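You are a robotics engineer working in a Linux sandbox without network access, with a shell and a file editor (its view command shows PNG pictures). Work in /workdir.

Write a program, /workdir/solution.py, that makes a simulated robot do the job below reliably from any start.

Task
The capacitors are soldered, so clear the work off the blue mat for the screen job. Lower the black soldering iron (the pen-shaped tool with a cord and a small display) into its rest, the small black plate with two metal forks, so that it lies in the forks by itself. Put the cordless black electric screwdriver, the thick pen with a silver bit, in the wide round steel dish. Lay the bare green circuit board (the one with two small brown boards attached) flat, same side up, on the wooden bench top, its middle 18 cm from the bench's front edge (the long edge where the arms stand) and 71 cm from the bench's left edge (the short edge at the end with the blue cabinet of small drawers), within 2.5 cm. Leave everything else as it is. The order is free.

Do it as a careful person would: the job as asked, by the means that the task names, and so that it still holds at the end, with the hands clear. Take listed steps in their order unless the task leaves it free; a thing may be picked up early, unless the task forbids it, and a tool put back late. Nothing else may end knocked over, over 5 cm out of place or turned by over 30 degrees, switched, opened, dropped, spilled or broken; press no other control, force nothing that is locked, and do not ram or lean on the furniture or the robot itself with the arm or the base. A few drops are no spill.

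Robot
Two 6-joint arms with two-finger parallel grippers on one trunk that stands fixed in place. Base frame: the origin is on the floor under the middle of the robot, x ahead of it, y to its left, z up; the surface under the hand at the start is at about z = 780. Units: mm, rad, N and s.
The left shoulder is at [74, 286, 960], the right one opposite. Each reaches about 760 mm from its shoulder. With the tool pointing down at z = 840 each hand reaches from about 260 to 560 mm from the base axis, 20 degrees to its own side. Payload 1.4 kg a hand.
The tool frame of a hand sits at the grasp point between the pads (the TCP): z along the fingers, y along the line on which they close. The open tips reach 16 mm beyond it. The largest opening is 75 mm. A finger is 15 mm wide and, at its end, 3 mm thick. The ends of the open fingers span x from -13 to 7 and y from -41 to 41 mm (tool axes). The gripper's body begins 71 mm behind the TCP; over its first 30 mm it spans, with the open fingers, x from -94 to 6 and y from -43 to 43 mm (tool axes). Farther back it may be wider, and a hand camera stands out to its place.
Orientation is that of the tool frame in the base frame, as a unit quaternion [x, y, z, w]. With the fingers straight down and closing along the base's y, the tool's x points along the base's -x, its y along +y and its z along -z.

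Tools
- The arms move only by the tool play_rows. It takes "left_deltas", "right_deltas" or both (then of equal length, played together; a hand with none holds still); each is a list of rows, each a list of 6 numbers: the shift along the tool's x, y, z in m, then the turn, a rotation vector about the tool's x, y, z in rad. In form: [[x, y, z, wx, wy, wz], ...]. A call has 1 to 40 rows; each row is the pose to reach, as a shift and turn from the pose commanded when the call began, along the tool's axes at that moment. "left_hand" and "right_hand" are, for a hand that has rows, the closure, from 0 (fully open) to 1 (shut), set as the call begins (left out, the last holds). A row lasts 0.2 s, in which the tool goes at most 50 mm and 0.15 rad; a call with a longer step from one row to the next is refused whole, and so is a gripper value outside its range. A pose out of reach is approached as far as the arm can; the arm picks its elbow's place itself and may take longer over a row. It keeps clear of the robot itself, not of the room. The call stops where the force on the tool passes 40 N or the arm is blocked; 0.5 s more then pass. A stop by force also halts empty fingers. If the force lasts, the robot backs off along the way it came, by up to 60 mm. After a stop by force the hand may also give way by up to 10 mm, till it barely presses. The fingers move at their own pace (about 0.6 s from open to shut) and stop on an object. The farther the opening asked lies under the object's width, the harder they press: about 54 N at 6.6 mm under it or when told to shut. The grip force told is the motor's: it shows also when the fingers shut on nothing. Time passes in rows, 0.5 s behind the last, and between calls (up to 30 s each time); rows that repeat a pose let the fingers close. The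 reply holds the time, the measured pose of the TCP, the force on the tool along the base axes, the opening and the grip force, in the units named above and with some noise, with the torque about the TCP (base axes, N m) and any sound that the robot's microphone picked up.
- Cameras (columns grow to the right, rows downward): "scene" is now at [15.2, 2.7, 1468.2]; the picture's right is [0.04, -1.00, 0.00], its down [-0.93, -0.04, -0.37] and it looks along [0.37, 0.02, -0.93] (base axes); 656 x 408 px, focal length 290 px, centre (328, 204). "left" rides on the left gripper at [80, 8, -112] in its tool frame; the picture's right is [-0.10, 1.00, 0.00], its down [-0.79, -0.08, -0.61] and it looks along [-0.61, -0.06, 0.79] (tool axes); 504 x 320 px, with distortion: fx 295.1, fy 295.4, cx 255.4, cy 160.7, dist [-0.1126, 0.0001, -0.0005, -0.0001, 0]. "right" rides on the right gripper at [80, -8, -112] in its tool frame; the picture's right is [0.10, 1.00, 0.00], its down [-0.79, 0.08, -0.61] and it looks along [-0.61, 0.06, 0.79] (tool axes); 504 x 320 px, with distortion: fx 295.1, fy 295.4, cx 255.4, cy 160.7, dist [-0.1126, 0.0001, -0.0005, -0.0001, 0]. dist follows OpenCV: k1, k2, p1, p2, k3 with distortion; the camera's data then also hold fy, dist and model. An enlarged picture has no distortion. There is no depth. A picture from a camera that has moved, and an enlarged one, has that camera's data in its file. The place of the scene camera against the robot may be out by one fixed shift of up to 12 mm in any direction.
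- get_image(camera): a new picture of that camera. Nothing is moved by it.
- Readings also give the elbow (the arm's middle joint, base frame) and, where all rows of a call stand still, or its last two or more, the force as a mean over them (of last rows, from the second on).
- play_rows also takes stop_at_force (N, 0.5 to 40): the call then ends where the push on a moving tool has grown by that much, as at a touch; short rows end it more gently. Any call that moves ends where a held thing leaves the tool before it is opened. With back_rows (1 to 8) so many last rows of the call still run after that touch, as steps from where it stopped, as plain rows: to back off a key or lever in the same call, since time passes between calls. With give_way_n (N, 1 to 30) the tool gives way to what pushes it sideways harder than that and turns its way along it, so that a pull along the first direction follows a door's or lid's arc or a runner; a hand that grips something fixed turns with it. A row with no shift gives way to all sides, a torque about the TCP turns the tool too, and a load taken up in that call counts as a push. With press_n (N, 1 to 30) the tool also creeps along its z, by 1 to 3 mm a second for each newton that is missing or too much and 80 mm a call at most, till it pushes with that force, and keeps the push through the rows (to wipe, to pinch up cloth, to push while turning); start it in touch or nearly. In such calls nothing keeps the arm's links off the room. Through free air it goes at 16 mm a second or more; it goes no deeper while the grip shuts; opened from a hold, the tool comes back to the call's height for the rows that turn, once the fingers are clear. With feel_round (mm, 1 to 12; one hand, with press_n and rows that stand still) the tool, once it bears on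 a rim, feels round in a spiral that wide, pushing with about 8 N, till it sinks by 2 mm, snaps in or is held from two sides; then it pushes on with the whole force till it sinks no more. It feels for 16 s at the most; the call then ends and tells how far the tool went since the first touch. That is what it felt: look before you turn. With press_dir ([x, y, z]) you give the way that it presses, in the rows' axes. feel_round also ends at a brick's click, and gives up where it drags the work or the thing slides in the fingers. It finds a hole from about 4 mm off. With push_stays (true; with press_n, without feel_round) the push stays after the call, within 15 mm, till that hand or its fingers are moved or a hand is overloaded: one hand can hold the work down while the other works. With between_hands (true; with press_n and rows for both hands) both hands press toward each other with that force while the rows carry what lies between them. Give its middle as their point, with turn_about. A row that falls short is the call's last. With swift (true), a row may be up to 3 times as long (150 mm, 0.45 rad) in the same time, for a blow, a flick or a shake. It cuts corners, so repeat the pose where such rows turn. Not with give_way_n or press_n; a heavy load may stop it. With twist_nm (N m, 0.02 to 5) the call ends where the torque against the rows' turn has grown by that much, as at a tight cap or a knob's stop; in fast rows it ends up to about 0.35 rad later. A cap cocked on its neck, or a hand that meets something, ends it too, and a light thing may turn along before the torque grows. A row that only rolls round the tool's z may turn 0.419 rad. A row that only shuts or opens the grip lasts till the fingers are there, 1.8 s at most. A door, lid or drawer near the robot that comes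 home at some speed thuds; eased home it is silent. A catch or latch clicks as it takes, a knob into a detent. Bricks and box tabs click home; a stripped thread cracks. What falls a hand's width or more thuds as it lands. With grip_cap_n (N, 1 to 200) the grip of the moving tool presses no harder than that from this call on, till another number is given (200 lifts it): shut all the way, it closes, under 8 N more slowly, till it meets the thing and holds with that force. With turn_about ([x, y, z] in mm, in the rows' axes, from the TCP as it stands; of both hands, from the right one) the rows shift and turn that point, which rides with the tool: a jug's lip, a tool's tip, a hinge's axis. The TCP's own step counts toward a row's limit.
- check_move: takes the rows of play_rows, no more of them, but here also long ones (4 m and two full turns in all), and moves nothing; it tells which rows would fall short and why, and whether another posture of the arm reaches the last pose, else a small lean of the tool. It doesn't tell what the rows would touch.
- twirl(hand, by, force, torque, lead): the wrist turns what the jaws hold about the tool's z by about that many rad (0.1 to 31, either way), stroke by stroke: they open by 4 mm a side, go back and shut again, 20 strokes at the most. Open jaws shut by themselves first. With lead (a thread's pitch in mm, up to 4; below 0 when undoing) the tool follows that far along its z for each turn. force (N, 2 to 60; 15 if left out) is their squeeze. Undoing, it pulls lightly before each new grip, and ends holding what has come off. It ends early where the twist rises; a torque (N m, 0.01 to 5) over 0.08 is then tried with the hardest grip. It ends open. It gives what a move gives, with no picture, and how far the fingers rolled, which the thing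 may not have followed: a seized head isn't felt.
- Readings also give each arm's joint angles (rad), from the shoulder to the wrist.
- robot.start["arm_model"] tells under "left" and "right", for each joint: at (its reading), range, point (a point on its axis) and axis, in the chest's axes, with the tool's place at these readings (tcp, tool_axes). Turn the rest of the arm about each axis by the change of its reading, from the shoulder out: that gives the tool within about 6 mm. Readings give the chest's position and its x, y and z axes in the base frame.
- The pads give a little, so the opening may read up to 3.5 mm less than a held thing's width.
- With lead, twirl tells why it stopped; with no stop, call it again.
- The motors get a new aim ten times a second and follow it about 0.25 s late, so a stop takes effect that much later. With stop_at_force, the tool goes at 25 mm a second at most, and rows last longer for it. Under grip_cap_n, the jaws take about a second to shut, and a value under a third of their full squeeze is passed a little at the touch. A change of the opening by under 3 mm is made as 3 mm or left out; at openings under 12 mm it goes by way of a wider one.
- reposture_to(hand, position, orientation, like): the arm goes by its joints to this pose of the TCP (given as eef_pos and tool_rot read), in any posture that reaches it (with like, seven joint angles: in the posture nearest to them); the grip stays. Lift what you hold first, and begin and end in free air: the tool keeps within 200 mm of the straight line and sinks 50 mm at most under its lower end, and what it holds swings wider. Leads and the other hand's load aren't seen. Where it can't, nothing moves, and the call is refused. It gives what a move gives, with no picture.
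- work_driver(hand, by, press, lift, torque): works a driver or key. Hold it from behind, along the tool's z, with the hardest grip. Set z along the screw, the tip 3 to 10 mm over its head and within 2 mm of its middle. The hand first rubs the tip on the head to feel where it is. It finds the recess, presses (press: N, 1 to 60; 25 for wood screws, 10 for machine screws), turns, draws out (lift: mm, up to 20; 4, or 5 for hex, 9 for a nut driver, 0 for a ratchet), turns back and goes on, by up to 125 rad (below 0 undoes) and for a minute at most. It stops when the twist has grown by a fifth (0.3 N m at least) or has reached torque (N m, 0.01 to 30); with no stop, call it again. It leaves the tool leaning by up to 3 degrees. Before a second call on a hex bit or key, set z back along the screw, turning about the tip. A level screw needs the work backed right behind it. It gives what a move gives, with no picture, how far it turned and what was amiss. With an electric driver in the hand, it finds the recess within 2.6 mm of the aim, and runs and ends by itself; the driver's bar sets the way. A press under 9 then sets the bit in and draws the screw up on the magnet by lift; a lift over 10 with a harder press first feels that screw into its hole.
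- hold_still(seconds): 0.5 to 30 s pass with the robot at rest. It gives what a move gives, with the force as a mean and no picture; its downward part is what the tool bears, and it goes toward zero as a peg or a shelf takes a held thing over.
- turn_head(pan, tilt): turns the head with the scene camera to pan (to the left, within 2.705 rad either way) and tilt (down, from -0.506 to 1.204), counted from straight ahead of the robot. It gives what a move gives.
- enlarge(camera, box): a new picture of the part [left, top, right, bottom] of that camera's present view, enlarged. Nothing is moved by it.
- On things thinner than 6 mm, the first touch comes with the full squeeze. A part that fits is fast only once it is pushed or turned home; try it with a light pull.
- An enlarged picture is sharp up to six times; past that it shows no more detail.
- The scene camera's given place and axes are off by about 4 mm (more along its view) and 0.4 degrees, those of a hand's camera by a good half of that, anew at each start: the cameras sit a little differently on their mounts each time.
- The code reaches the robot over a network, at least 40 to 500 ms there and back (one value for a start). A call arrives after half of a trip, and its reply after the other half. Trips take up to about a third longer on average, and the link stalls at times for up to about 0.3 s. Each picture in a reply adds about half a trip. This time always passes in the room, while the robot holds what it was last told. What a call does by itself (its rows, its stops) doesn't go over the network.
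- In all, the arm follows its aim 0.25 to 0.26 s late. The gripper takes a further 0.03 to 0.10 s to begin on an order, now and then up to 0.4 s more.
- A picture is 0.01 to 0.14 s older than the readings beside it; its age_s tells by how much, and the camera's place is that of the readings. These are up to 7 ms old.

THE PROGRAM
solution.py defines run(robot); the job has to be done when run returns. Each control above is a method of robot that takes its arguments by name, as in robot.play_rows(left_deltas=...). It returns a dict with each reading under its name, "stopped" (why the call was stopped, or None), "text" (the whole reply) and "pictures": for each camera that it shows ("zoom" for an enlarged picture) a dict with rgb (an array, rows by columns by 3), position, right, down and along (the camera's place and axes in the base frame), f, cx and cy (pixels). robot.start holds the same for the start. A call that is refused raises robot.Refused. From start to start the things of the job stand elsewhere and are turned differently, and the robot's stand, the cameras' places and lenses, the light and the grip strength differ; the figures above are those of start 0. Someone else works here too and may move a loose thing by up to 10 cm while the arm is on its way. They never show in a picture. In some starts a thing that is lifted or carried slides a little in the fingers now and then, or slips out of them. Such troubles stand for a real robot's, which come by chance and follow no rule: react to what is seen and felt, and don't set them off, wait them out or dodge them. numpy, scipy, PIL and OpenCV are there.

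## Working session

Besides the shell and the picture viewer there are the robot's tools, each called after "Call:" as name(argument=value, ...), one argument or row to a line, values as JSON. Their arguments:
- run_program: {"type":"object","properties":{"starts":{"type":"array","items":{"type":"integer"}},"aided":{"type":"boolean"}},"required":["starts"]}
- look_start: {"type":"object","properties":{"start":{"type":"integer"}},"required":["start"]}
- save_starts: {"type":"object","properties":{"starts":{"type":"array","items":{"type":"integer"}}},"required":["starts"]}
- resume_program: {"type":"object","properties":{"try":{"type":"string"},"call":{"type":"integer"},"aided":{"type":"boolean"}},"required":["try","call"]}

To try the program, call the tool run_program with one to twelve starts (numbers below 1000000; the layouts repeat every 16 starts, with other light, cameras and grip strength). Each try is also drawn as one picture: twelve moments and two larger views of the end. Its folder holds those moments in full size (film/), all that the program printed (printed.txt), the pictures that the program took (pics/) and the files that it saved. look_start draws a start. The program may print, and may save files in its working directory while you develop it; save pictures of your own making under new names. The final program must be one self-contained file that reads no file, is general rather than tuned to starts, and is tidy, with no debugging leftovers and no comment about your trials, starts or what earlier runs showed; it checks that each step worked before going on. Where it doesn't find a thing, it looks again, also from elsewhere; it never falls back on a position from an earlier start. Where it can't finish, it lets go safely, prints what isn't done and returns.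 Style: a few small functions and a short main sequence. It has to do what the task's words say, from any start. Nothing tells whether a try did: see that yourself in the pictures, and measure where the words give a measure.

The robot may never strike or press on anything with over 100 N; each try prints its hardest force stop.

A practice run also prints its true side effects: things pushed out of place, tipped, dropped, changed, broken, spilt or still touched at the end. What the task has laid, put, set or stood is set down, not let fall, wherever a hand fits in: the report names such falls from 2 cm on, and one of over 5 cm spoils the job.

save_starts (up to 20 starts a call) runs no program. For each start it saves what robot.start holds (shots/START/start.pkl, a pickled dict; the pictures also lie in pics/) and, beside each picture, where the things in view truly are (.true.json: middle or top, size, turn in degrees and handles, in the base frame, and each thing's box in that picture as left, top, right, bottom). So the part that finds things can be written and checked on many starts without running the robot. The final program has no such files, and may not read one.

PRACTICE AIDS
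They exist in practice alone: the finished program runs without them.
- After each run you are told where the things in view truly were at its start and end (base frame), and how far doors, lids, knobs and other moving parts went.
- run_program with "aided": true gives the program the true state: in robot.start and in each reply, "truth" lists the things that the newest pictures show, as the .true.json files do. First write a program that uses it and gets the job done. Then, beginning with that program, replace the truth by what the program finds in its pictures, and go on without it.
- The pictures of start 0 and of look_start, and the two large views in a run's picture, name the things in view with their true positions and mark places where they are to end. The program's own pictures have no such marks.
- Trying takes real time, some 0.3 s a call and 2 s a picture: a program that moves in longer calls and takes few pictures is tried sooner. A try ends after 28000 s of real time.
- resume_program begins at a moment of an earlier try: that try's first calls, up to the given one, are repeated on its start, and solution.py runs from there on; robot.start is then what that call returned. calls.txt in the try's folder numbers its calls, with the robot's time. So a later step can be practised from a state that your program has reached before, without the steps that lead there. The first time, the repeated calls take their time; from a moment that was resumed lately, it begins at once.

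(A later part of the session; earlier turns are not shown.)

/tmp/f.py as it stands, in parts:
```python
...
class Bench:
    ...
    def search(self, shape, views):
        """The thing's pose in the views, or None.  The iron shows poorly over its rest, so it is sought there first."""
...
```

```bash
cd /workdir; python3 - <<'E'
import glob,re
n=0
for f in sorted(glob.glob('runs/*/log.txt')):
    L=open(f).read().split('\n'); n+=1
    seen={};job=None;touched=set()
    for l in L:
        if ' JOB ' in l: job=l.split('JOB ')[1]
        if re.match(r'\s*\d+ down',l) and job:
            touched|={'green circuit board'} if 'board' in job else {'soldering iron','electric screwdriver'} if 'iron' in job else {'electric screwdriver'}
        for name in ('soldering iron','electric screwdriver','green circuit board'):
            m=re.search(r"'%s': \(\[([\d.-]+), ([\d.-]+), ([\d.-]+)\], ([\d.-]+)"%name,l)
            if m:
                now=tuple(map(float,m.groups())); was=seen.get(name)
                if was and name not in touched and max(abs(a-b) for a,b in zip(now[:2],was[:2]))>=6: print(f[5:-8],name,(job or '')[:12],l[:4],was,now)
                seen[name]=now
print(n)
E
grep -h "not where it was seen\|has been moved" runs/*/printed.txt | sort | uniq -c; grep -l "not where it was seen\|has been moved" runs/*/printed.txt
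```

```text
008_start1 green circuit board   39  (555.0, 90.0, 803.0, -55.0) (370.0, 191.0, 852.0, -56.0)
008_start1 soldering iron   83  (520.0, -49.0, 821.0, -89.0) (412.0, -141.0, 843.0, -89.0)
008_start1 electric screwdriver  127  (552.0, -74.0, 790.0, -135.0) (546.0, -77.0, 799.0, -135.0)
008_start1 electric screwdriver  130  (546.0, -77.0, 799.0, -135.0) (228.0, -24.0, 844.0, -134.0)
010_start0 green circuit board   36  (560.0, 37.0, 789.0, -56.0) (362.0, 141.0, 812.0, -55.0)
010_start0 green circuit board   47  (362.0, 141.0, 812.0, -55.0) (364.0, 148.0, 787.0, -55.0)
010_start0 soldering iron   79  (519.0, -100.0, 797.0, -89.0) (413.0, -201.0, 850.0, -89.0)
010_start0 electric screwdriver  125  (552.0, -124.0, 790.0, -135.0) (362.0, -31.0, 842.0, -135.0)
010_start10 green circuit board   31  (560.0, 87.0, 789.0, -56.0) (362.0, 188.0, 822.0, -55.0)
010_start10 soldering iron  149  (518.0, -45.0, 796.0, -91.0) (513.0, -32.0, 795.0, -89.0)
010_start10 soldering iron  177  (513.0, -32.0, 795.0, -89.0) (413.0, -144.0, 848.0, -89.0)
010_start10 electric screwdriver  225  (552.0, -74.0, 790.0, -135.0) (284.0, -31.0, 845.0, -135.0)
010_start6 green circuit board   36  (610.0, 37.0, 789.0, -55.0) (607.0, 30.0, 789.0, -56.0)
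010_start6 green circuit board   76  (607.0, 30.0, 789.0, -56.0) (591.0, 20.0, 790.0, -56.0)
010_start6 green circuit board  137  (590.0, 20.0, 791.0, -55.0) (404.0, 131.0, 812.0, -54.0)
010_start6 green circuit board  146  (404.0, 131.0, 812.0, -54.0) (406.0, 141.0, 787.0, -54.0)
010_start6 green circuit board  152  (406.0, 141.0, 787.0, -54.0) (399.0, 120.0, 787.0, -61.0)
010_start6 green circuit board  177  (399.0, 120.0, 787.0, -61.0) (401.0, 138.0, 813.0, -62.0)
010_start6 green circuit board  193  (403.0, 138.0, 787.0, -62.0) (397.0, 138.0, 787.0, -61.0)
010_start6 soldering iron  466  (575.0, -92.0, 797.0, -88.0) (589.0, -87.0, 796.0, -98.0)
010_start6 soldering iron  490  (589.0, -87.0, 796.0, -98.0) (602.0, -80.0, 798.0, -102.0)
010_start6 soldering iron  505  (602.0, -80.0, 798.0, -102.0) (471.0, -120.0, 788.0, -57.0)
010_start6 electric screwdriver  505  (603.0, -125.0, 790.0, -135.0) (560.0, -158.0, 791.0, -73.0)
010_start6 electric screwdriver  536  (560.0, -158.0, 791.0, -73.0) (296.0, -41.0, 836.0, -72.0)
010_start6 electric screwdriver  544  (296.0, -41.0, 836.0, -72.0) (299.0, -32.0, 820.0, -72.0)
010_start8 green circuit board   37  (559.0, 137.0, 789.0, -55.0) (358.0, 243.0, 817.0, -55.0)
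010_start8 soldering iron   80  (519.0, 0.0, 797.0, -89.0) (414.0, -96.0, 851.0, -89.0)
010_start8 electric screwdriver  125  (552.0, -24.0, 790.0, -135.0) (269.0, -66.0, 842.0, -135.0)
010_start8 electric screwdriver  133  (269.0, -66.0, 842.0, -135.0) (269.0, -60.0, 820.0, -135.0)
012_start10 green circuit board   43  (559.0, 87.0, 789.0, -55.0) (361.0, 189.0, 823.0, -55.0)
012_start10 soldering iron   94  (519.0, -50.0, 797.0, -89.0) (502.0, -48.0, 795.0, -88.0)
012_start10 soldering iron  132  (502.0, -48.0, 795.0, -88.0) (493.0, -50.0, 795.0, -88.0)
012_start10 soldering iron  165  (493.0, -50.0, 795.0, -88.0) (411.0, -140.0, 847.0, -90.0)
012_start13 green circuit board   79  (555.0, 34.0, 789.0, -55.0) (361.0, 136.0, 810.0, -54.0)
012_start13 soldering iron  127  (519.0, -100.0, 797.0, -89.0) (410.0, -195.0, 850.0, -89.0)
012_start13 electric screwdriver  276  (552.0, -124.0, 790.0, -135.0) (544.0, -124.0, 790.0, -134.0)
012_start13 electric screwdriver  314  (544.0, -124.0, 790.0, -134.0) (280.0, -57.0, 848.0, -134.0)
012_start5 green circuit board   40  (560.0, 137.0, 789.0, -55.0) (356.0, 240.0, 820.0, -56.0)
012_start5 green circuit board   48  (356.0, 240.0, 820.0, -56.0) (362.0, 240.0, 787.0, -56.0)
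012_start5 soldering iron   88  (519.0, 0.0, 797.0, -89.0) (414.0, -95.0, 846.0, -88.0)
012_start6 green circuit board   43  (610.0, 37.0, 789.0, -55.0) (397.0, 131.0, 806.0, -55.0)
012_start6 green circuit board   53  (397.0, 131.0, 806.0, -55.0) (403.0, 119.0, 787.0, -55.0)
012_start6 green circuit board   92  (403.0, 119.0, 787.0, -55.0) (400.0, 138.0, 816.0, -56.0)
012_start6 soldering iron  137  (569.0, -100.0, 797.0, -89.0) (461.0, -191.0, 845.0, -90.0)
012_start6 electric screwdriver  217  (602.0, -124.0, 790.0, -135.0) (319.0, -52.0, 837.0, -135.0)
012_start6 electric screwdriver  226  (319.0, -52.0, 837.0, -135.0) (324.0, -39.0, 820.0, -135.0)
012_start8 green circuit board   43  (560.0, 137.0, 789.0, -55.0) (360.0, 244.0, 821.0, -55.0)
012_start8 soldering iron   91  (519.0, 0.0, 797.0, -89.0) (410.0, -91.0, 848.0, -89.0)
013_start10 green circuit board   41  (560.0, 87.0, 789.0, -55.0) (361.0, 189.0, 824.0, -55.0)
013_start10 soldering iron   90  (519.0, -50.0, 797.0, -89.0) (414.0, -144.0, 849.0, -90.0)
013_start10 electric screwdriver  142  (552.0, -74.0, 790.0, -135.0) (275.0, -30.0, 848.0, -121.0)
013_start13 green circuit board   41  (560.0, 37.0, 789.0, -55.0) (361.0, 137.0, 815.0, -54.0)
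013_start13 soldering iron   89  (519.0, -100.0, 797.0, -89.0) (411.0, -196.0, 848.0, -89.0)
013_start13 electric screwdriver  143  (552.0, -124.0, 790.0, -135.0) (281.0, -63.0, 844.0, -149.0)
013_start2 green circuit board   41  (560.0, 87.0, 789.0, -55.0) (361.0, 193.0, 824.0, -55.0)
013_start2 green circuit board   50  (361.0, 193.0, 824.0, -55.0) (367.0, 192.0, 787.0, -56.0)
013_start2 soldering iron   90  (519.0, -50.0, 797.0, -89.0) (415.0, -142.0, 851.0, -89.0)
013_start2 electric screwdriver  148  (552.0, -74.0, 790.0, -135.0) (271.0, -36.0, 850.0, -120.0)
013_start4 green circuit board   44  (560.0, 87.0, 789.0, -55.0) (362.0, 193.0, 824.0, -55.0)
013_start4 soldering iron   91  (519.0, -50.0, 797.0, -89.0) (415.0, -145.0, 848.0, -89.0)
013_start4 electric screwdriver  145  (552.0, -74.0, 790.0, -135.0) (259.0, 42.0, 845.0, -120.0)
013_start5 green circuit board   41  (560.0, 137.0, 789.0, -55.0) (359.0, 240.0, 822.0, -55.0)
013_start5 soldering iron   88  (519.0, 0.0, 797.0, -89.0) (414.0, -97.0, 854.0, -89.0)
013_start5 electric screwdriver  136  (552.0, -24.0, 790.0, -135.0) (331.0, 80.0, 845.0, -136.0)
013_start8 green circuit board   43  (560.0, 137.0, 789.0, -55.0) (361.0, 243.0, 823.0, -55.0)
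013_start8 soldering iron   91  (519.0, 0.0, 797.0, -89.0) (413.0, -93.0, 850.0, -89.0)
013_start8 electric screwdriver  148  (552.0, -24.0, 790.0, -135.0) (263.0, -59.0, 847.0, -120.0)
013_start8 electric screwdriver  155  (263.0, -59.0, 847.0, -120.0) (267.0, -52.0, 821.0, -120.0)
014_start11 green circuit board   41  (560.0, 137.0, 789.0, -55.0) (359.0, 244.0, 826.0, -55.0)
014_start11 soldering iron   88  (519.0, 0.0, 797.0, -89.0) (416.0, -91.0, 852.0, -88.0)
014_start11 electric screwdriver  144  (552.0, -24.0, 790.0, -135.0) (278.0, 26.0, 846.0, -120.0)
014_start11 electric screwdriver  151  (278.0, 26.0, 846.0, -120.0) (282.0, 32.0, 821.0, -119.0)
014_start12 green circuit board   41  (560.0, 87.0, 789.0, -55.0) (360.0, 181.0, 822.0, -55.0)
014_start12 soldering iron   87  (519.0, -50.0, 797.0, -89.0) (413.0, -144.0, 853.0, -90.0)
014_start12 electric screwdriver  143  (552.0, -74.0, 790.0, -135.0) (267.0, -41.0, 851.0, -121.0)
014_start12 electric screwdriver  151  (267.0, -41.0, 851.0, -121.0) (273.0, -36.0, 822.0, -120.0)
014_start14 green circuit board   41  (560.0, 87.0, 789.0, -55.0) (361.0, 191.0, 824.0, -55.0)
014_start14 soldering iron   87  (519.0, -50.0, 797.0, -89.0) (410.0, -142.0, 852.0, -89.0)
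014_start14 electric screwdriver  141  (552.0, -74.0, 790.0, -135.0) (281.0, 22.0, 847.0, -135.0)
014_start15 green circuit board   43  (559.0, 37.0, 789.0, -55.0) (360.0, 140.0, 814.0, -55.0)
014_start15 green circuit board   51  (360.0, 140.0, 814.0, -55.0) (362.0, 133.0, 787.0, -55.0)
014_start15 soldering iron   90  (519.0, -99.0, 797.0, -89.0) (408.0, -191.0, 849.0, -89.0)
014_start15 electric screwdriver  143  (552.0, -124.0, 790.0, -135.0) (301.0, -20.0, 848.0, -135.0)
014_start16 green circuit board   41  (560.0, 37.0, 789.0, -55.0) (358.0, 140.0, 812.0, -54.0)
014_start16 soldering iron   90  (519.0, -100.0, 797.0, -89.0) (412.0, -201.0, 857.0, -90.0)
014_start16 electric screwdriver  143  (552.0, -124.0, 790.0, -135.0) (363.0, -28.0, 846.0, -135.0)
014_start17 green circuit board   40  (560.0, 87.0, 789.0, -55.0) (358.0, 195.0, 822.0, -55.0)
014_start17 soldering iron   85  (519.0, -50.0, 797.0, -89.0) (413.0, -143.0, 848.0, -89.0)
014_start17 electric screwdriver  138  (552.0, -74.0, 790.0, -135.0) (276.0, 42.0, 846.0, -120.0)
014_start22 green circuit board   41  (610.0, 37.0, 789.0, -55.0) (397.0, 128.0, 810.0, -54.0)
014_start22 green circuit board   48  (397.0, 128.0, 810.0, -54.0) (404.0, 126.0, 787.0, -54.0)
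014_start22 soldering iron   86  (569.0, -99.0, 797.0, -89.0) (462.0, -196.0, 846.0, -90.0)
014_start22 electric screwdriver  139  (602.0, -124.0, 790.0, -135.0) (322.0, -44.0, 842.0, -135.0)
014_start22 electric screwdriver  147  (322.0, -44.0, 842.0, -135.0) (327.0, -36.0, 821.0, -135.0)
014_start3 green circuit board   39  (560.0, 87.0, 789.0, -55.0) (362.0, 189.0, 825.0, -54.0)
014_start3 soldering iron   84  (519.0, -50.0, 797.0, -89.0) (411.0, -144.0, 852.0, -89.0)
014_start3 electric screwdriver  131  (552.0, -74.0, 790.0, -135.0) (341.0, 16.0, 850.0, -135.0)
014_start7 green circuit board   49  (560.0, 137.0, 789.0, -55.0) (481.0, 180.0, 790.0, -52.0)
014_start7 green circuit board  103  (482.0, 180.0, 790.0, -52.0) (358.0, 251.0, 818.0, -52.0)
014_start7 soldering iron  151  (519.0, 0.0, 797.0, -89.0) (405.0, -99.0, 849.0, -89.0)
014_start7 soldering iron  164  (405.0, -99.0, 849.0, -89.0) (527.0, 6.0, 797.0, -91.0)
014_start7 soldering iron  196  (527.0, 6.0, 797.0, -91.0) (408.0, -98.0, 847.0, -89.0)
014_start7 soldering iron  209  (408.0, -98.0, 847.0, -89.0) (524.0, 9.0, 796.0, -93.0)
014_start7 soldering iron  241  (524.0, 9.0, 796.0, -93.0) (409.0, -95.0, 846.0, -90.0)
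014_start7 soldering iron  254  (409.0, -95.0, 846.0, -90.0) (522.0, 7.0, 796.0, -95.0)
014_start7 soldering iron  285  (522.0, 7.0, 796.0, -95.0) (409.0, -94.0, 848.0, -89.0)
014_start7 soldering iron  299  (409.0, -94.0, 848.0, -89.0) (529.0, 8.0, 796.0, -96.0)
014_start7 soldering iron  330  (529.0, 8.0, 796.0, -96.0) (409.0, -93.0, 846.0, -88.0)
014_start7 soldering iron  343  (409.0, -93.0, 846.0, -88.0) (526.0, 4.0, 796.0, -98.0)
014_start7 soldering iron  376  (526.0, 4.0, 796.0, -98.0) (409.0, -95.0, 848.0, -89.0)
014_start7 electric screwdriver  447  (552.0, -25.0, 790.0, -135.0) (268.0, 0.0, 839.0, -121.0)
014_start7 electric screwdriver  455  (268.0, 0.0, 839.0, -121.0) (277.0, 6.0, 821.0, -121.0)
014_start9 green circuit board   41  (560.0, 87.0, 789.0, -55.0) (363.0, 192.0, 824.0, -55.0)
014_start9 soldering iron   87  (519.0, -49.0, 797.0, -89.0) (413.0, -141.0, 852.0, -89.0)
014_start9 electric screwdriver  142  (552.0, -74.0, 790.0, -135.0) (545.0, -75.0, 790.0, -136.0)
014_start9 electric screwdriver  183  (545.0, -75.0, 790.0, -136.0) (515.0, -57.0, 791.0, -136.0)
014_start9 electric screwdriver  254  (511.0, -61.0, 791.0, -136.0) (300.0, 33.0, 848.0, -137.0)
015_start28 green circuit board   41  (560.0, 87.0, 789.0, -56.0) (362.0, 189.0, 819.0, -56.0)
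015_start28 soldering iron   88  (519.0, -50.0, 797.0, -89.0) (413.0, -142.0, 858.0, -90.0)
015_start28 electric screwdriver  146  (552.0, -74.0, 790.0, -135.0) (266.0, -42.0, 848.0, -120.0)
015_start28 electric screwdriver  236  (268.0, -40.0, 821.0, -120.0) (275.0, -44.0, 822.0, -119.0)
015_start28 electric screwdriver  278  (273.0, -43.0, 821.0, -119.0) (263.0, -35.0, 822.0, -119.0)
015_start32 green circuit board   41  (560.0, 37.0, 789.0, -55.0) (362.0, 133.0, 810.0, -55.0)
015_start32 green circuit board   50  (362.0, 133.0, 810.0, -55.0) (364.0, 141.0, 787.0, -55.0)
015_start32 soldering iron   92  (519.0, -100.0, 797.0, -89.0) (505.0, -93.0, 795.0, -90.0)
015_start32 soldering iron  125  (505.0, -93.0, 795.0, -90.0) (414.0, -204.0, 850.0, -89.0)
015_start32 electric screwdriver  174  (552.0, -124.0, 790.0, -135.0) (362.0, -26.0, 848.0, -135.0)
015_start32 electric screwdriver  277  (364.0, -30.0, 820.0, -136.0) (358.0, -22.0, 821.0, -139.0)
015_start32 electric screwdriver  318  (359.0, -24.0, 821.0, -139.0) (356.0, -15.0, 822.0, -141.0)
015_start32 electric screwdriver  324  (356.0, -15.0, 822.0, -141.0) (362.0, -23.0, 821.0, -141.0)
015_start33 green circuit board   40  (560.0, 87.0, 789.0, -55.0) (361.0, 186.0, 823.0, -55.0)
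015_start33 soldering iron   87  (519.0, -50.0, 797.0, -89.0) (412.0, -145.0, 854.0, -90.0)
015_start33 electric screwdriver  137  (552.0, -74.0, 790.0, -135.0) (279.0, 38.0, 848.0, -135.0)
015_start35 green circuit board   40  (560.0, 87.0, 789.0, -55.0) (362.0, 191.0, 821.0, -55.0)
015_start35 soldering iron   86  (519.0, -50.0, 797.0, -89.0) (413.0, -142.0, 852.0, -90.0)
015_start35 electric screwdriver  140  (552.0, -74.0, 790.0, -135.0) (341.0, 17.0, 849.0, -135.0)
015_start38 green circuit board   42  (609.0, 37.0, 789.0, -55.0) (402.0, 143.0, 809.0, -55.0)
015_start38 green circuit board   52  (402.0, 143.0, 809.0, -55.0) (405.0, 135.0, 787.0, -55.0)
015_start38 soldering iron   92  (569.0, -100.0, 797.0, -89.0) (464.0, -195.0, 851.0, -89.0)
015_start38 electric screwdriver  142  (602.0, -124.0, 790.0, -135.0) (322.0, -45.0, 845.0, -135.0)
015_start38 electric screwdriver  150  (322.0, -45.0, 845.0, -135.0) (328.0, -35.0, 821.0, -135.0)
015_start7 green circuit board   78  (559.0, 136.0, 789.0, -54.0) (364.0, 234.0, 821.0, -54.0)
015_start7 soldering iron  126  (519.0, 0.0, 797.0, -89.0) (411.0, -93.0, 852.0, -89.0)
015_start7 electric screwdriver  177  (552.0, -24.0, 790.0, -135.0) (273.0, 5.0, 845.0, -120.0)
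015_start7 electric screwdriver  184  (273.0, 5.0, 845.0, -120.0) (278.0, 11.0, 822.0, -120.0)
79
      2 Could not leave the screwdriver the right way up yet: it is not where it was seen.
     11 Could not lower the soldering iron into its rest yet: it is not where it was seen.
      1 Could not lower the soldering iron into its rest yet: the iron's rest has been moved.
      8 The circuit board is not moved yet: it is not where it was seen.
      5 The soldering iron is not moved yet: the iron's rest has been moved.
runs/012_start2/printed.txt
runs/014_start7/printed.txt
runs/016_start43/printed.txt
runs/024_start1013/printed.txt
runs/025_start54/printed.txt
```

```bash
cd /workdir && cat src/4_job.py
```

```text
# ---------------------------------------------------------------- where the things go

FORK_TOP = TOP + 44
RADIUS = {DISH: 75.0, REST: 60.0}
ROLLED = 30.0                                # from this angle on, the screwdriver counts as rolled over
BOARD_CORNERS = [(47, -42), (47, 44), (-34, 44), (-80, 8), (-104, -48), (47, -42)]      # with the brown boards


def clearance(bench, points, holders=(DISH, REST)):
    """How far outside the dish and the rest the nearest of the points lies, seen from above."""
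    gaps = [norm(np.atleast_2d(points)[:, :2] - bench.find(holder)[:2, 3], axis=1).min() - RADIUS[holder]
            for holder in holders if bench.find(holder) is not None]
    return min(gaps, default=np.inf)


def board_rim(frame):
    return place(frame, np.array(edge(GREEN, *[(x, y, 0) for x, y in BOARD_CORNERS], spacing=8))[:, :3])


def board_goals(bench, frame):
    """Poses at the board's place that keep it off other things, the least turned first."""
    if bench.spot is None:
        bench.measure_spot()
    points = place(pose((*bench.spot, TOP)), grid((-150, 150), (-150, 150), 1.0, 0.0))
    free = is_wood(from_above(bench.views, points, 1.0)[0]).astype(np.uint8)
    covered = board_rim(frame @ np.diag([1.15, 1.15, 1, 1]))[:, :2] - bench.spot + 150
    cv2.fillConvexPoly(free, covered[:, ::-1].astype(np.int32), 1)
    room = cv2.distanceTransform(cv2.morphologyEx(free, cv2.MORPH_CLOSE, np.ones((7, 7))), cv2.DIST_L2, 3)
    goals = []
    for turn, shift in itertools.product(range(-180, 180, 15), [(0, 0), (8, 0), (-8, 0), (0, 8), (0, -8)]):
        goal = pose((*(bench.spot + shift), BOARD.height - 2), yaw_of(frame) + turn)
        cells = (board_rim(goal)[:, :2] - bench.spot + 150).astype(int)
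        gap = min(room[cells[:, 0], cells[:, 1]].min(), clearance(bench, board_rim(goal)), 15)
        if gap > 2:
            goals.append((abs(turn) / 30 + norm(shift) / 2 - gap, goal))
    return [goal for _, goal in sorted(goals, key=lambda entry: entry[0])]


def iron_goals(bench, frame):
    """The pose with the handle on both forks, the cord staying on its side and the tip clear of the dish."""
    rest = bench.find(REST)
    rest = rest @ pose(yaw=0 if rest[:3, 0] @ frame[:3, 0] > 0 else 180)
    goals = [rest @ pose((along, 0, IN_FORKS)) for along in (-26, -23, -20, -17)]
    return [max(goals, key=lambda goal: min(clearance(bench, place(goal, (-107, 0, 0)), [DISH]), 10))]


def leaning_in(dish, yaw):
    """The screwdriver is longer than the dish is wide: its rear end lies on the bottom and its front on the rim."""
    return pose(dish[:3, 3], yaw) @ pose((58, 0, 17.5), pitch=15) @ pose((-91.5, 0, 0))


def screwdriver_goals(bench, frame):
    """Poses in the dish whose overhanging bit is clear of the rest and the iron, the least turned first."""
    goals = [leaning_in(bench.find(DISH), yaw_of(frame) + turn) for turn in sorted(range(-180, 180, 15), key=abs)]
    return [goal for goal in goals if clearance(bench, place(goal, (-109, 0, 0)), [REST]) > 10]


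# ---------------------------------------------------------------- whether they are there

def board_is_placed(bench):
    frame = bench.find(BOARD)
    return frame is not None and bench.spot is not None and norm(frame[:2, 3] - bench.spot) < 14


def iron_is_placed(bench):
    frame, rest = bench.find(IRON), bench.find(REST)
    if frame is None or rest is None:
        return False
    forks = place(inverse(frame) @ rest, [(-36, 0, IN_FORKS), (36, 0, IN_FORKS)])
    LOG('iron placed?', forks.ravel())
    return np.abs(forks[:, 1:]).max() < 7 and -35 < forks[:, 0].min() < 12


def in_dish(bench):
    """The screwdriver's pose, if it lies in the dish, else None."""
    dish = bench.find(DISH)
    if dish is None:
        return None
    shifts = [pose((along, aside, 0)) for along in (-14, -7, 0, 7) for aside in range(-24, 25, 4)]
    guesses = [leaning_in(dish, yaw) @ shift for yaw in range(0, 360, 3) for shift in shifts]
    frame, share = best_fit(SCREWDRIVER, bluest(guesses, bench.views), bench.views, reach=7)
    LOG('screwdriver placed?', frame[:3, 3], yaw_of(frame), np.degrees(np.arcsin(frame[2, 0])), share)
    return frame if share > 0.38 and clearance(bench, place(frame, (86, 0, 0)), [DISH]) < 0 else None


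def screwdriver_is_placed(bench):
    return in_dish(bench) is not None


def screwdriver_is_unrolled(bench):
    frame = in_dish(bench)
    return frame is None or abs(roll_of(frame, bench.views)) < ROLLED


# ---------------------------------------------------------------- picking and placing

TRIES = 12


class Job:
    """One piece of work on a thing.

    The fingertips go to the first of the `spots` in the thing's frame that has not proved `blocked`,
    open to `opening` and close across `width`.  The hand leans by about `lean`; on the iron, that
    keeps the broad part of the fingers out of the front fork.
    """

    def __init__(self, title, work, is_done, shape, spots, width, opening, goals=None, holder=None, lean=10):
        self.title, self.work, self.is_done, self.shape = title, work, is_done, shape
        self.width, self.opening, self.goals, self.holder = width, opening, goals, holder
        self.spots, self.lean, self.round = spots, lean, shape is not BOARD
        self.tries, self.blocked, self.under_way = 0, 0, False

    def hold(self, turn, pitch, roll):
        """The hand's pose in the thing's frame."""
        spot = self.spots[self.blocked % len(self.spots)]
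        fingertip = pose(spot, turn + (0 if self.round else 90)) @ pose((-5, 0, 0))
        return fingertip @ pointing(0, pitch, roll) @ inverse(pose(FINGERTIP))

    def is_held(self, arm):
        return self.width - 5 < arm.gap < self.width + 4

    def is_due(self, bench):
        """A thing that was taken but not set down is taken again, even if it has fallen onto its place."""
        return self.tries < TRIES and (self.under_way or not self.is_done(bench))


def look_for(arms, bench, shape):
    """The thing's pose from the survey or, failing that, from the hands' cameras over the bench."""
    for x, arm in itertools.product((430, 300), arms):
        if bench.find(shape) is None:
            arm.go(pose((x, 120 * arm.sign, TOP + 200)) @ pointing(-25 * arm.sign, 25))
            arm.grip(FULL_OPENING)
            bench.found[shape] = bench.search(shape, [arm.look_at(bench.plan)])
            arm.park()
    require(bench.find(shape) is not None, f"the {shape.name} was not found")
    return bench.find(shape)


def backed(hand, by):
    """The hand drawn back so that its camera has in view what the fingers would grip."""
    return hand @ pose((0.25 * max(by - 25, 0), 0, -by))


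def lifted(hand, by):
    """The hand raised, and drawn in a little so that the arm does not stretch farther."""
    return shifted(hand, (*(-0.25 * by * unit(hand[:2, 3])), by))


def can_work(arm, bench, hand, margin):
    """Whether the arm reaches the pose and the air above it, with its camera clear of the things on the bench."""
    camera = (hand @ arm.mount)[:3, 3]
    if camera[2] < TOP + 52 or np.hypot(max(clearance(bench, camera), 0), max(camera[2] - FORK_TOP, 0)) < 30:
        return False
    if not all(map(arm.reaches, (hand, lifted(hand, 60), backed(hand, 70)), (margin, margin / 2, 0))):
        return False
    return arm.passes([lifted(hand, 60), shifted(hand, (-10, 0, -12)), backed(hand, 25), lifted(backed(hand, 25), 45)])


def choose_grip(arms, bench, job, frame):
    """The arm and the best grip with which the thing can be both taken and put down, and where it goes."""
    goals = job.goals(bench, frame)
    require(goals, "its place is not free")
    rolls = (0, 8, -8, 16, -16, 24, -24) if job.round else (0,)
    grips = sorted(itertools.product((0, 180), range(4, 47, 3), rolls),
                   key=lambda grip: abs(grip[1] - job.lean) + 2 * abs(grip[2]) + 30 * (job.round and not grip[0]))
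    for margin, (turn, pitch, roll), arm in itertools.product((0.36, 0.16), grips, arms):
        if can_work(arm, bench, frame @ job.hold(turn, pitch, roll), margin):
            for goal in goals:
                if can_work(arm, bench, goal @ job.hold(turn, pitch, 0), margin):
                    LOG('choose', arm.side, margin, turn, pitch, roll, goal[:3, 3], yaw_of(goal))
                    return arm, (turn, pitch, roll), goal
    job.blocked += 1
    raise Trouble("no hand reaches it")


def refit(job, frame, view):
    """The thing's pose as the hand's camera sees it; a rod keeps its height and its place along its axis."""
    frame, share = fit(job.shape, frame, [view], LEVEL * [0.02 if job.round else 1, 1, 1, 1, 1, 1], 7)
    LOG('refit', frame[:3, 3], yaw_of(frame), np.degrees(np.arcsin(frame[2, 0])), share); SHOW(view, job.shape, frame)
    require(share > job.shape.enough - 0.1, "it is not where it was seen")
    return frame


def sight(arm, bench, job, frame, grip):
    """Brings the hand over the thing and gives its pose; both cameras together tell whether a rod lies raised."""
    arm.go(backed(frame @ job.hold(*grip), 85))
    arm.grip(job.opening)
    view = arm.look_at(bench.plan)
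    if job.round:
        heights = job.shape.height + np.array(list(itertools.product((0, 18, 36), repeat=2)))
        guesses = [propped(frame, bench.views[0].camera, ends) for ends in heights]
        raised, _ = strongest(fit(job.shape, guess, [view], RAISED, helpers=bench.views) for guess in guesses)
        LOG('raised', raised[:3, 3], place(raised, ENDS)[:, 2], frame[:3, 3])
        if place(raised, ENDS)[:, 2].max() > job.shape.height + 3:
            frame = raised
    return refit(job, frame, view)


def take(arm, bench, job, frame, grip):
    """Closes the fingers on the thing after a last look from just above it; gives its pose in the tool frame."""
    for by in (55, 38, 27):
        arm.step(backed(frame @ job.hold(*grip), by))
    hand = refit(job, frame, arm.look_at(bench.plan)) @ job.hold(*grip)
    arm.move(backed(hand, 22))
    left = arm.creep(hand)
    LOG('down', left); SHOW(arm.look())
    if left > 4.5:
        job.blocked += 1
        raise Trouble("the fingers met something on their way down")
    arm.grip(0)
    require(job.is_held(arm), "it is not between the fingers")
    return shifted(inverse(job.hold(*grip[:2], 0)), place(inverse(arm.pose), hand[:3, 3]) * [1, 0, 1])


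def way_over(bench, job, start, goal):
    """The thing's poses on the way to above its goal, no higher than the things in between call for."""
    rims = [board_rim(twisted(start, part * twist_to(start, goal))) for part in np.linspace(0, 1, 9)]
    height = TOP + 38 if not job.round and clearance(bench, np.vstack(rims)) > 12 else FORK_TOP + 27
    return [lifted(start, 18), lifted(start, max(height - start[2, 3], 22)), pose((*goal[:2, 3], height), yaw_of(goal))]


def check_over_goal(arm, bench, job, held):
    """Makes sure that the dish or rest is still below; gives the thing's pose in the tool frame as it is now."""
    view = arm.look_at(bench.plan)
    slack = np.array([1, 0.01, 1, 0.01, 1, 0.01] if job.round else [0.01, 1, 1, 1, 0.01, 0.01])
    frame, share = fit(job.shape, arm.pose @ held, [view], slack)
    LOG('in hand', twist_to(np.eye(4), inverse(arm.pose @ held) @ frame) * [1, 1, 1, 57, 57, 57], share); SHOW(view, job.shape, frame)
    if share > 0.6:
        held = inverse(arm.pose) @ frame
    if job.holder:
        view.hide(place(arm.pose @ held, list(itertools.product((-60, 100), (-8, 8), (-4, 4)))))
        surveyed = bench.find(job.holder)
        holder, share = fit(job.holder, surveyed, [view], LEVEL / 4)
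        LOG('holder', twist_to(bench.find(job.holder), holder) * [1, 1, 1, 57, 57, 57], share); SHOW(view, job.holder, holder)
        require(share > 0.33 and norm(holder[:3, 3] - surveyed[:3, 3]) < 8, f"the {job.holder.name} has been moved")
    return held


def let_go(arm, job):
    """Takes the push off the thing and opens the fingers; tells whether they have opened."""
    if arm.gap < job.opening - 3:
        with contextlib.suppress(Trouble):
            arm.step(arm.pose)
        arm.grip(job.opening)
    return arm.gap > job.opening - 3


def deliver(arm, bench, job, held, goal):
    """Sets the held thing down on its goal or, if that cannot be done, lowers it back onto where it came from."""
    source, passed = arm.pose, []
    try:
        for stop in way_over(bench, job, source @ held, goal):
            passed.append(stop @ inverse(held))
            arm.step(passed[-1])
            require(job.is_held(arm), "it has slipped out of the fingers")
        hand = goal @ inverse(check_over_goal(arm, bench, job, held))
        arm.move(shifted(hand, (0, 0, 22)))
        left = arm.creep(shifted(hand, (0, 0, -12)))
        LOG('put down: height', left - 12); SHOW(arm.look(), job.shape, arm.pose @ held)
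        require(job.is_held(arm), "it has slipped out of the fingers")
        require(3 < left < 24, "it did not come to rest at the height of its place")
        if not let_go(arm, job):
            arm.grip(0)
            job.blocked += 1
            raise Trouble("the fingers have no room to open")
    except Trouble:
        for stop in reversed(passed):
            if job.is_held(arm):
                with contextlib.suppress(Trouble):
                    arm.step(stop)
        if job.is_held(arm):
            arm.creep(lifted(source, -30))
        raise


def withdraw(arm, job):
    """Lets go, draws the fingers out and parks the hand."""
    let_go(arm, job)
    hand = arm.pose
    for stop in (backed(hand, 7), backed(hand, 25), lifted(backed(hand, 25), 50)):
        with contextlib.suppress(Trouble):
            arm.step(stop)
    SHOW(arm.look())
    with contextlib.suppress(Trouble):
        arm.park()


def transfer(arms, bench, job):
    if job.holder:
        look_for(arms, bench, job.holder)
    frame = look_for(arms, bench, job.shape)
    arm, grip, _ = choose_grip(arms, bench, job, frame)
    try:
        frame = sight(arm, bench, job, frame, grip)
        _, grip, goal = choose_grip([arm], bench, job, frame)
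        held = take(arm, bench, job, frame, grip)
        job.blocked, job.under_way = 0, True
        deliver(arm, bench, job, held, goal)
        job.under_way = False
    finally:
        withdraw(arm, job)


def choose_stroke(arms, bench, job, frame, turn):
    """The arm, its grip, and the first and last roll of the longest stroke toward a turn about the rod's axis."""
    for most, pitch, middle, arm in itertools.product((70, 50, 30), (4, -5, 13, 22), (0, 12, -12), arms):
        rolls = middle + np.clip(turn, -most, most) * np.array([-0.5, 0.5])
        if all(can_work(arm, bench, frame @ pose(roll=roll) @ job.hold(180, pitch, 0), 0.16) for roll in rolls):
            LOG('stroke', arm.side, pitch, rolls)
            return arm, (180, pitch, 0), rolls
    raise Trouble("no hand reaches it")


def roll_back(arms, bench, job):
    """Turns the screwdriver toward the right way up, where it lies in the dish."""
    frame = in_dish(bench)
    arm, grip, (first, last) = choose_stroke(arms, bench, job, frame, -roll_of(frame, bench.views))
    try:
        held = take(arm, bench, job, sight(arm, bench, job, frame, grip) @ pose(roll=first), grip)
        axis = arm.pose @ held
        for part in (0.5, 1):
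            arm.step(axis @ pose(roll=part * (last - first)) @ inverse(held))
        arm.creep(shifted(arm.pose, (0, 0, -10)))
        SHOW(arm.look())
    finally:
        withdraw(arm, job)


# ---------------------------------------------------------------- the main sequence

def list_jobs():
    """The board is held by its cartridge slot, the iron by its handle and the screwdriver clear of its keys."""
    return [Job("lay the circuit board on the bench", transfer, board_is_placed,
                BOARD, [(-17.4, y, 1) for y in (3, 12, -6)], 22, 37, board_goals),
            Job("lower the soldering iron into its rest", transfer, iron_is_placed,
                IRON, [(x, 0, -8.5) for x in (14, 27, 6)], 15, 28, iron_goals, REST, lean=25),
            Job("put the screwdriver in the dish", transfer, screwdriver_is_placed,
                SCREWDRIVER, [(x, 0, -6.5) for x in (20, -42, 50)], 16, 26, screwdriver_goals, DISH),
            Job("leave the screwdriver the right way up", roll_back, screwdriver_is_unrolled,
                SCREWDRIVER, [(x, 0, -9) for x in (25, 32)], 16, 32)]


def prepare(robot):
    """Moves the arms out of the scene camera's view, surveys the bench and calibrates both hands."""
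    arms, bench = [Arm(robot, "right"), Arm(robot, "left")], Bench(robot)
    first = [(arm.view(robot.start["pictures"][arm.side]), arm.joints) for arm in arms]
    for arm in arms:
        with contextlib.suppress(Trouble):
            arm.park()
        arm.find_fingers()
    bench.survey()
    for arm, (view, joints) in zip(arms, first):
        arm.locate(bench.plan, view, joints)
    return arms, bench


def attempt(arms, bench, job):
    """Goes at the job once, then surveys the bench to see what has come of it."""
    job.tries += 1
    try:
        job.work(arms, bench, job)
    except Trouble as why:
        LOG('TROUBLE', why)
        print(f"Could not {job.title} yet: {why}.")
    bench.survey()


def run(robot):
    arms, bench = prepare(robot)
    jobs = list_jobs()
    while job := next((job for job in jobs if job.is_due(bench)), None):
        LOG('JOB', job.title)
        attempt(arms, bench, job)
    for job in jobs:
        if not job.is_done(bench):
            print(f"Not done: {job.title}.")
```

```bash
cd /workdir && cat src/3_arm.py && cat dev/final.py
```

```text
# ---------------------------------------------------------------- arms

JOINTS = [0, 1, 3, 4, 5, 6]
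FRICTION = np.array([3, 13, 4.5, 2.5, 3, 4.5]) / 1000    # rad by which each joint trails its aim
SAG = np.array([0, 3, 0, 1.5, 0, 0]) / 1000              # rad by which it gives way to the arm's weight
STRAIGHTEST_ELBOW = 0.53
FULL_OPENING = 75.0
GRIP_FORCE = 35.0
FINGERTIP = (6, 0, 16)             # the lowest corner of the fingers, in the tool frame


def pointing(yaw=0.0, pitch=0.0, roll=0.0):
    """A hand that points down, leans by pitch toward the direction yaw and by roll to the side of it."""
    return pose(yaw=yaw) @ pose(roll=roll) @ pose(pitch=180 - pitch)


class Arm:
    """An arm that learns from its camera by how much its joint readings are off."""

    def __init__(self, robot, side):
        self.robot, self.side, self.sign = robot, side, 1 if side == "left" else -1
        start, model = robot.start, robot.start["arm_model"][side]
        self.chest = rigid(np.array(start["chest axes"]).T, start["chest position"])
        self.at, self.range, self.pivots, self.axes = (np.array(model[key])[JOINTS]
                                                       for key in ("at", "range", "point", "axis"))
        self.tool = rigid(np.array(model["tool_axes"]).T, model["tcp"])
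        self.offsets = np.zeros(9)                       # of the six joints, then of the plan against the base
        self.doubt = np.diag([0.035] * 6 + [10] * 3) ** 2
        self.lag = np.zeros(6)                           # how far each joint that has stuck is behind its aim
        self.note(start)
        self.command = self.pose
        picture = start["pictures"][side]
        self.gains = white_balance(picture)
        self.mount = self.given_mount = inverse(self.pose) @ camera_pose(picture)
        self.home, self.ready = (pose((x, y * self.sign, 1000)) @ pointing() for x, y in ((150, 500), (350, 320)))

    def forward(self, joints):
        """The tool's pose at these joint angles, and its twist per radian of each joint."""
        frame, axes, pivots = self.chest, [], []
        turns = Rotation.from_rotvec(self.axes * (joints - self.at)[:, None]).as_matrix()
        for axis, pivot, turn in zip(self.axes, self.pivots, turns):
            axes.append(frame[:3, :3] @ axis)
            pivots.append(place(frame, pivot))
            frame = frame @ rigid(turn, pivot - turn @ pivot)
        frame = frame @ self.tool
        return frame, np.c_[np.cross(axes, frame[:3, 3] - pivots), axes].T

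    def backward(self, goal, joints):
        """The joint angles near the given ones that bring the tool to the goal, or None."""
        scale = np.array([1, 1, 1, 300, 300, 300])
        for _ in range(25):
            frame, effect = self.forward(joints)
            miss, effect = twist_to(frame, goal) * scale, effect * scale[:, None]
            if np.abs(miss).max() < 0.05:
                return joints
            change = np.linalg.solve(effect.T @ effect + 10 * np.eye(6), effect.T @ miss)
            joints = joints + change * min(1, 0.5 / np.abs(change).max())
        return None

    def joints_for(self, goal):
        """The joint readings at which the hand truly is at the goal, or None."""
        joints = self.backward(shifted(goal, -self.offsets[6:]), np.array([0, 0.6, 1.2, 1.2, 1.57, 0]))
        return None if joints is None else joints - self.offsets[:6]

    def reaches(self, goal, margin):
        """Whether the hand gets to the goal within the joints' ranges, with the elbow bent by the margin to spare."""
        joints = self.joints_for(goal)
        if joints is None or joints[2] < STRAIGHTEST_ELBOW + margin:
            return False
        return (joints > self.range[:, 0] + 0.06).all() and (joints < self.range[:, 1] - 0.06).all()

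    def row_to(self, joints):
        """The shift and turn from the commanded pose to that of these joint readings, as the robot takes them."""
        shift, turn = twist_to(self.command, self.forward(joints)[0]).reshape(2, 3) @ self.command[:3, :3]
        return np.r_[shift / 1000, turn]

    def passes(self, goals):
        """Whether the hand can go through these poses without meeting the robot itself."""
        way = [self.joints_for(goal) for goal in (self.ready, *goals, self.ready)]
        if any(joints is None for joints in way):
            return False
        reply = self.robot.check_move(**{f"{self.side}_deltas": [self.row_to(joints).tolist() for joints in way]})
        LOG('  check', reply["text"][:150])
        return "fall short" not in reply["text"]

    @property
    def pose(self):
        return shifted(self.forward(self.joints + self.offsets[:6])[0], self.offsets[6:])

    def note(self, reply):
        """Takes over the readings of a reply."""
        read = rigid(Rotation.from_quat(reply[f"{self.side}_tool_rot"]).as_matrix(), reply[f"{self.side}_eef_pos"])
        self.settle(read, np.array(reply[f"{self.side}_joint angles"])[JOINTS])
        self.gap = reply[f"{self.side}_finger_gap"]

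    def settle(self, read, joints):
        exact = self.backward(read, joints)
        self.joints = joints if exact is None else exact

    def play(self, rows, **options):
        """Plays the rows and keeps track of the commanded pose."""
        try:
            reply = self.robot.play_rows(**{f"{self.side}_deltas": rows.tolist()}, **options)
        except self.robot.Refused as why:
            raise Trouble(f"a move was refused ({why})") from why
        self.note(reply)
        self.command = self.command @ twisted(np.eye(4), rows[-1] * [1000, 1000, 1000, 1, 1, 1])
        if reply["stopped"] or "out of reach" in reply["text"]:
            self.command = self.forward(self.joints)[0]
        return reply["stopped"]

    def step(self, goal):
        """One straight move, with each joint's aim set past the goal by its friction."""
        target, before = self.joints_for(goal), self.joints
        require(target is not None, "it is out of reach")
        way = np.sign(target - before) * (np.abs(target - before) > 0.0012)
        aim = target + way * np.maximum(FRICTION, way * self.lag)
        row = self.row_to(aim - SAG)
        length, angle = 1000 * norm(row[:3]), norm(row[3:])
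        count = min(int(max(length / 20, angle / 0.07, length ** 0.5 / 1.5)) + 1, 39)
        eased = np.sin(np.linspace(0, np.pi / 2, count + 1)[1:]) ** 2
        stopped = self.play(np.outer([*eased, 1], row))
        stuck = (way != 0) & (way * (self.joints - before) < 0.5 * np.abs(target - before)) & (not stopped)
        self.lag = np.where(stuck, aim - self.joints, 0)
        LOG('    step', goal[:3, 3], 'miss', twist_to(goal, self.pose) * [1, 1, 1, 57, 57, 57], 'gap', self.gap, stopped or '')
        require(not stopped, f"the move was stopped ({stopped})")
        require(norm(self.pose[:3, 3] - goal[:3, 3]) < 30, "the arm was held back")

    def move(self, goal):
        """Goes to the goal, and corrects if it ends far off."""
        for _ in range(3):
            self.step(goal)
            if norm(twist_to(self.pose, goal) * [1, 1, 1, 100, 100, 100]) < 5:
                break

    def creep(self, goal):
        """Goes to the goal in short steps, till it is there or touches something; gives the way left."""
        direction = unit(goal[:3, 3] - self.pose[:3, 3])
        left, pressed = norm(goal[:3, 3] - self.pose[:3, 3]), 0.0
        for _ in range(25):
            stride = min(left, 5.0)
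            self.step(shifted(goal, (stride - left) * direction))
            gained = left - (goal[:3, 3] - self.pose[:3, 3]) @ direction
            left, pressed = left - gained, pressed + max(stride - gained, 2) if gained < 0.4 * stride else 0.0
            if left < 1.2 or pressed > 9:
                break
        return left

    def grip(self, gap):
        """Opens the fingers to the gap; at 0 they hold what is between them."""
        closure = float(np.clip(1 - gap / FULL_OPENING, 0, 1))
        self.play(np.zeros((8 if gap == 0 else 3, 6)), grip_cap_n=GRIP_FORCE, **{f"{self.side}_hand": closure})
        LOG('  grip', gap, '->', self.gap)

    def go(self, goal):
        """A long move through the air, which swings round the shoulder on the way from or to the home pose."""
        if (self.pose[0, 3] < 200) != (goal[0, 3] < 200):
            self.step(self.ready)
        self.step(goal)

    def park(self):
        if norm(self.pose[:3, 3] - self.home[:3, 3]) > 40:
            self.go(self.home)

    def look(self):
        """A new view from the hand's camera."""
        picture = self.robot.get_image(camera=self.side)["pictures"][self.side]
        self.settle(camera_pose(picture) @ inverse(self.given_mount), self.joints)
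        return self.view(picture)

    def view(self, picture):
        """The picture as a view from where the hand is, with the gripper marked as hidden."""
        view = View(picture, self.gains, self.pose @ self.mount)
        shared = [(7.5, 10, -13), (-40, -1, -28), (-40, -1, -70)]
        tip, base = [(7.5, -1, 17.5), (7.5, 5.5, 17), (-5, -1, 17), (-15, -1, 7)], [(7.5, 29, -55), (7.5, 29, -75)]
        for side, piece in itertools.product((1, -1), (tip, base)):
            view.hide(place(self.pose, (np.array(shared + piece) + [0, self.gap / 2, 0]) * [1, side, 1]))
        view.hidden[int(view.pixels(place(self.pose, (7, 0, -57)))[1]):] = 1
        return view

    def find_fingers(self):
        """Corrects the camera's place on the hand by where it sees the open fingers."""
        view = self.look()
        view.hidden[:], view.camera = 0, self.mount
        fingers, share = fit(FINGERS, FINGERS_IN_TOOL, [view], np.array([4, 4, 4, 0.01, 0.01, 0.01]), 6)
        LOG('fingers', self.side, fingers[:3, 3], share)
        if share > 0.7:
            self.mount = shifted(self.mount, -fingers[:3, 3])

    def locate(self, plan, view, joints):
        """Corrects the offsets by a view that was taken at these joint readings, if it matches the plan."""
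        frame, effect = self.forward(joints + self.offsets[:6])
        frame, effect = shifted(frame, self.offsets[6:]), np.c_[effect, np.eye(6, 3)]
        view.camera = frame @ self.mount
        if plan.locate(view):
            miss = twist_to(frame, view.camera @ inverse(self.mount))
            LOG('  locate', self.side, miss * [1, 1, 1, 57, 57, 57])
            self.doubt += np.diag([0.004] * 6 + [1] * 3) ** 2
            noise = np.diag([0.5] * 3 + [0.003] * 3) ** 2
            gain = self.doubt @ effect.T @ inverse(effect @ self.doubt @ effect.T + noise)
            self.offsets += gain @ miss
            self.doubt -= gain @ effect @ self.doubt
            view.camera = shifted(self.forward(joints + self.offsets[:6])[0], self.offsets[6:]) @ self.mount
        return view

    def look_at(self, plan):
        """A new view from the hand's camera, with the hand's pose corrected by it."""
        view = self.look()
        return self.locate(plan, view, self.joints)
#!/usr/bin/env python3
"""final build: sources without LOG/SHOW -> solution.py"""
import glob, re, ast, sys
text = ''.join(open(f).read() for f in sorted(glob.glob('/workdir/src/*.py')))
out = []
for line in text.split('\n'):
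    if re.match(r'\s*(LOG|SHOW)\(', line):
        continue
    assert 'LOG(' not in line and 'SHOW(' not in line, line
    out.append(line)
text = '\n'.join(out)
tree = ast.parse(text)
names = [n.id for n in ast.walk(tree) if isinstance(n, ast.Name)] + [n.attr for n in ast.walk(tree) if isinstance(n, ast.Attribute)]
for n in ast.walk(tree):
    if isinstance(n, (ast.FunctionDef, ast.ClassDef)) and n.name not in names and not n.name.startswith('__') and n.name != 'run':
        print('unused def', n.name)
for n in set(names):
    if names.count(n) == 1:
        stores = [m for m in ast.walk(tree) if (isinstance(m, ast.Name) and m.id == n or isinstance(m, ast.Attribute) and m.attr == n) and isinstance(m.ctx, ast.Store)]
        if stores: print('stored only', n, stores[0].lineno)
open(sys.argv[1] if len(sys.argv) > 1 else '/workdir/solution.py', 'w').write(text)
print(len(out), 'lines; longest', max(map(len, out)))
```

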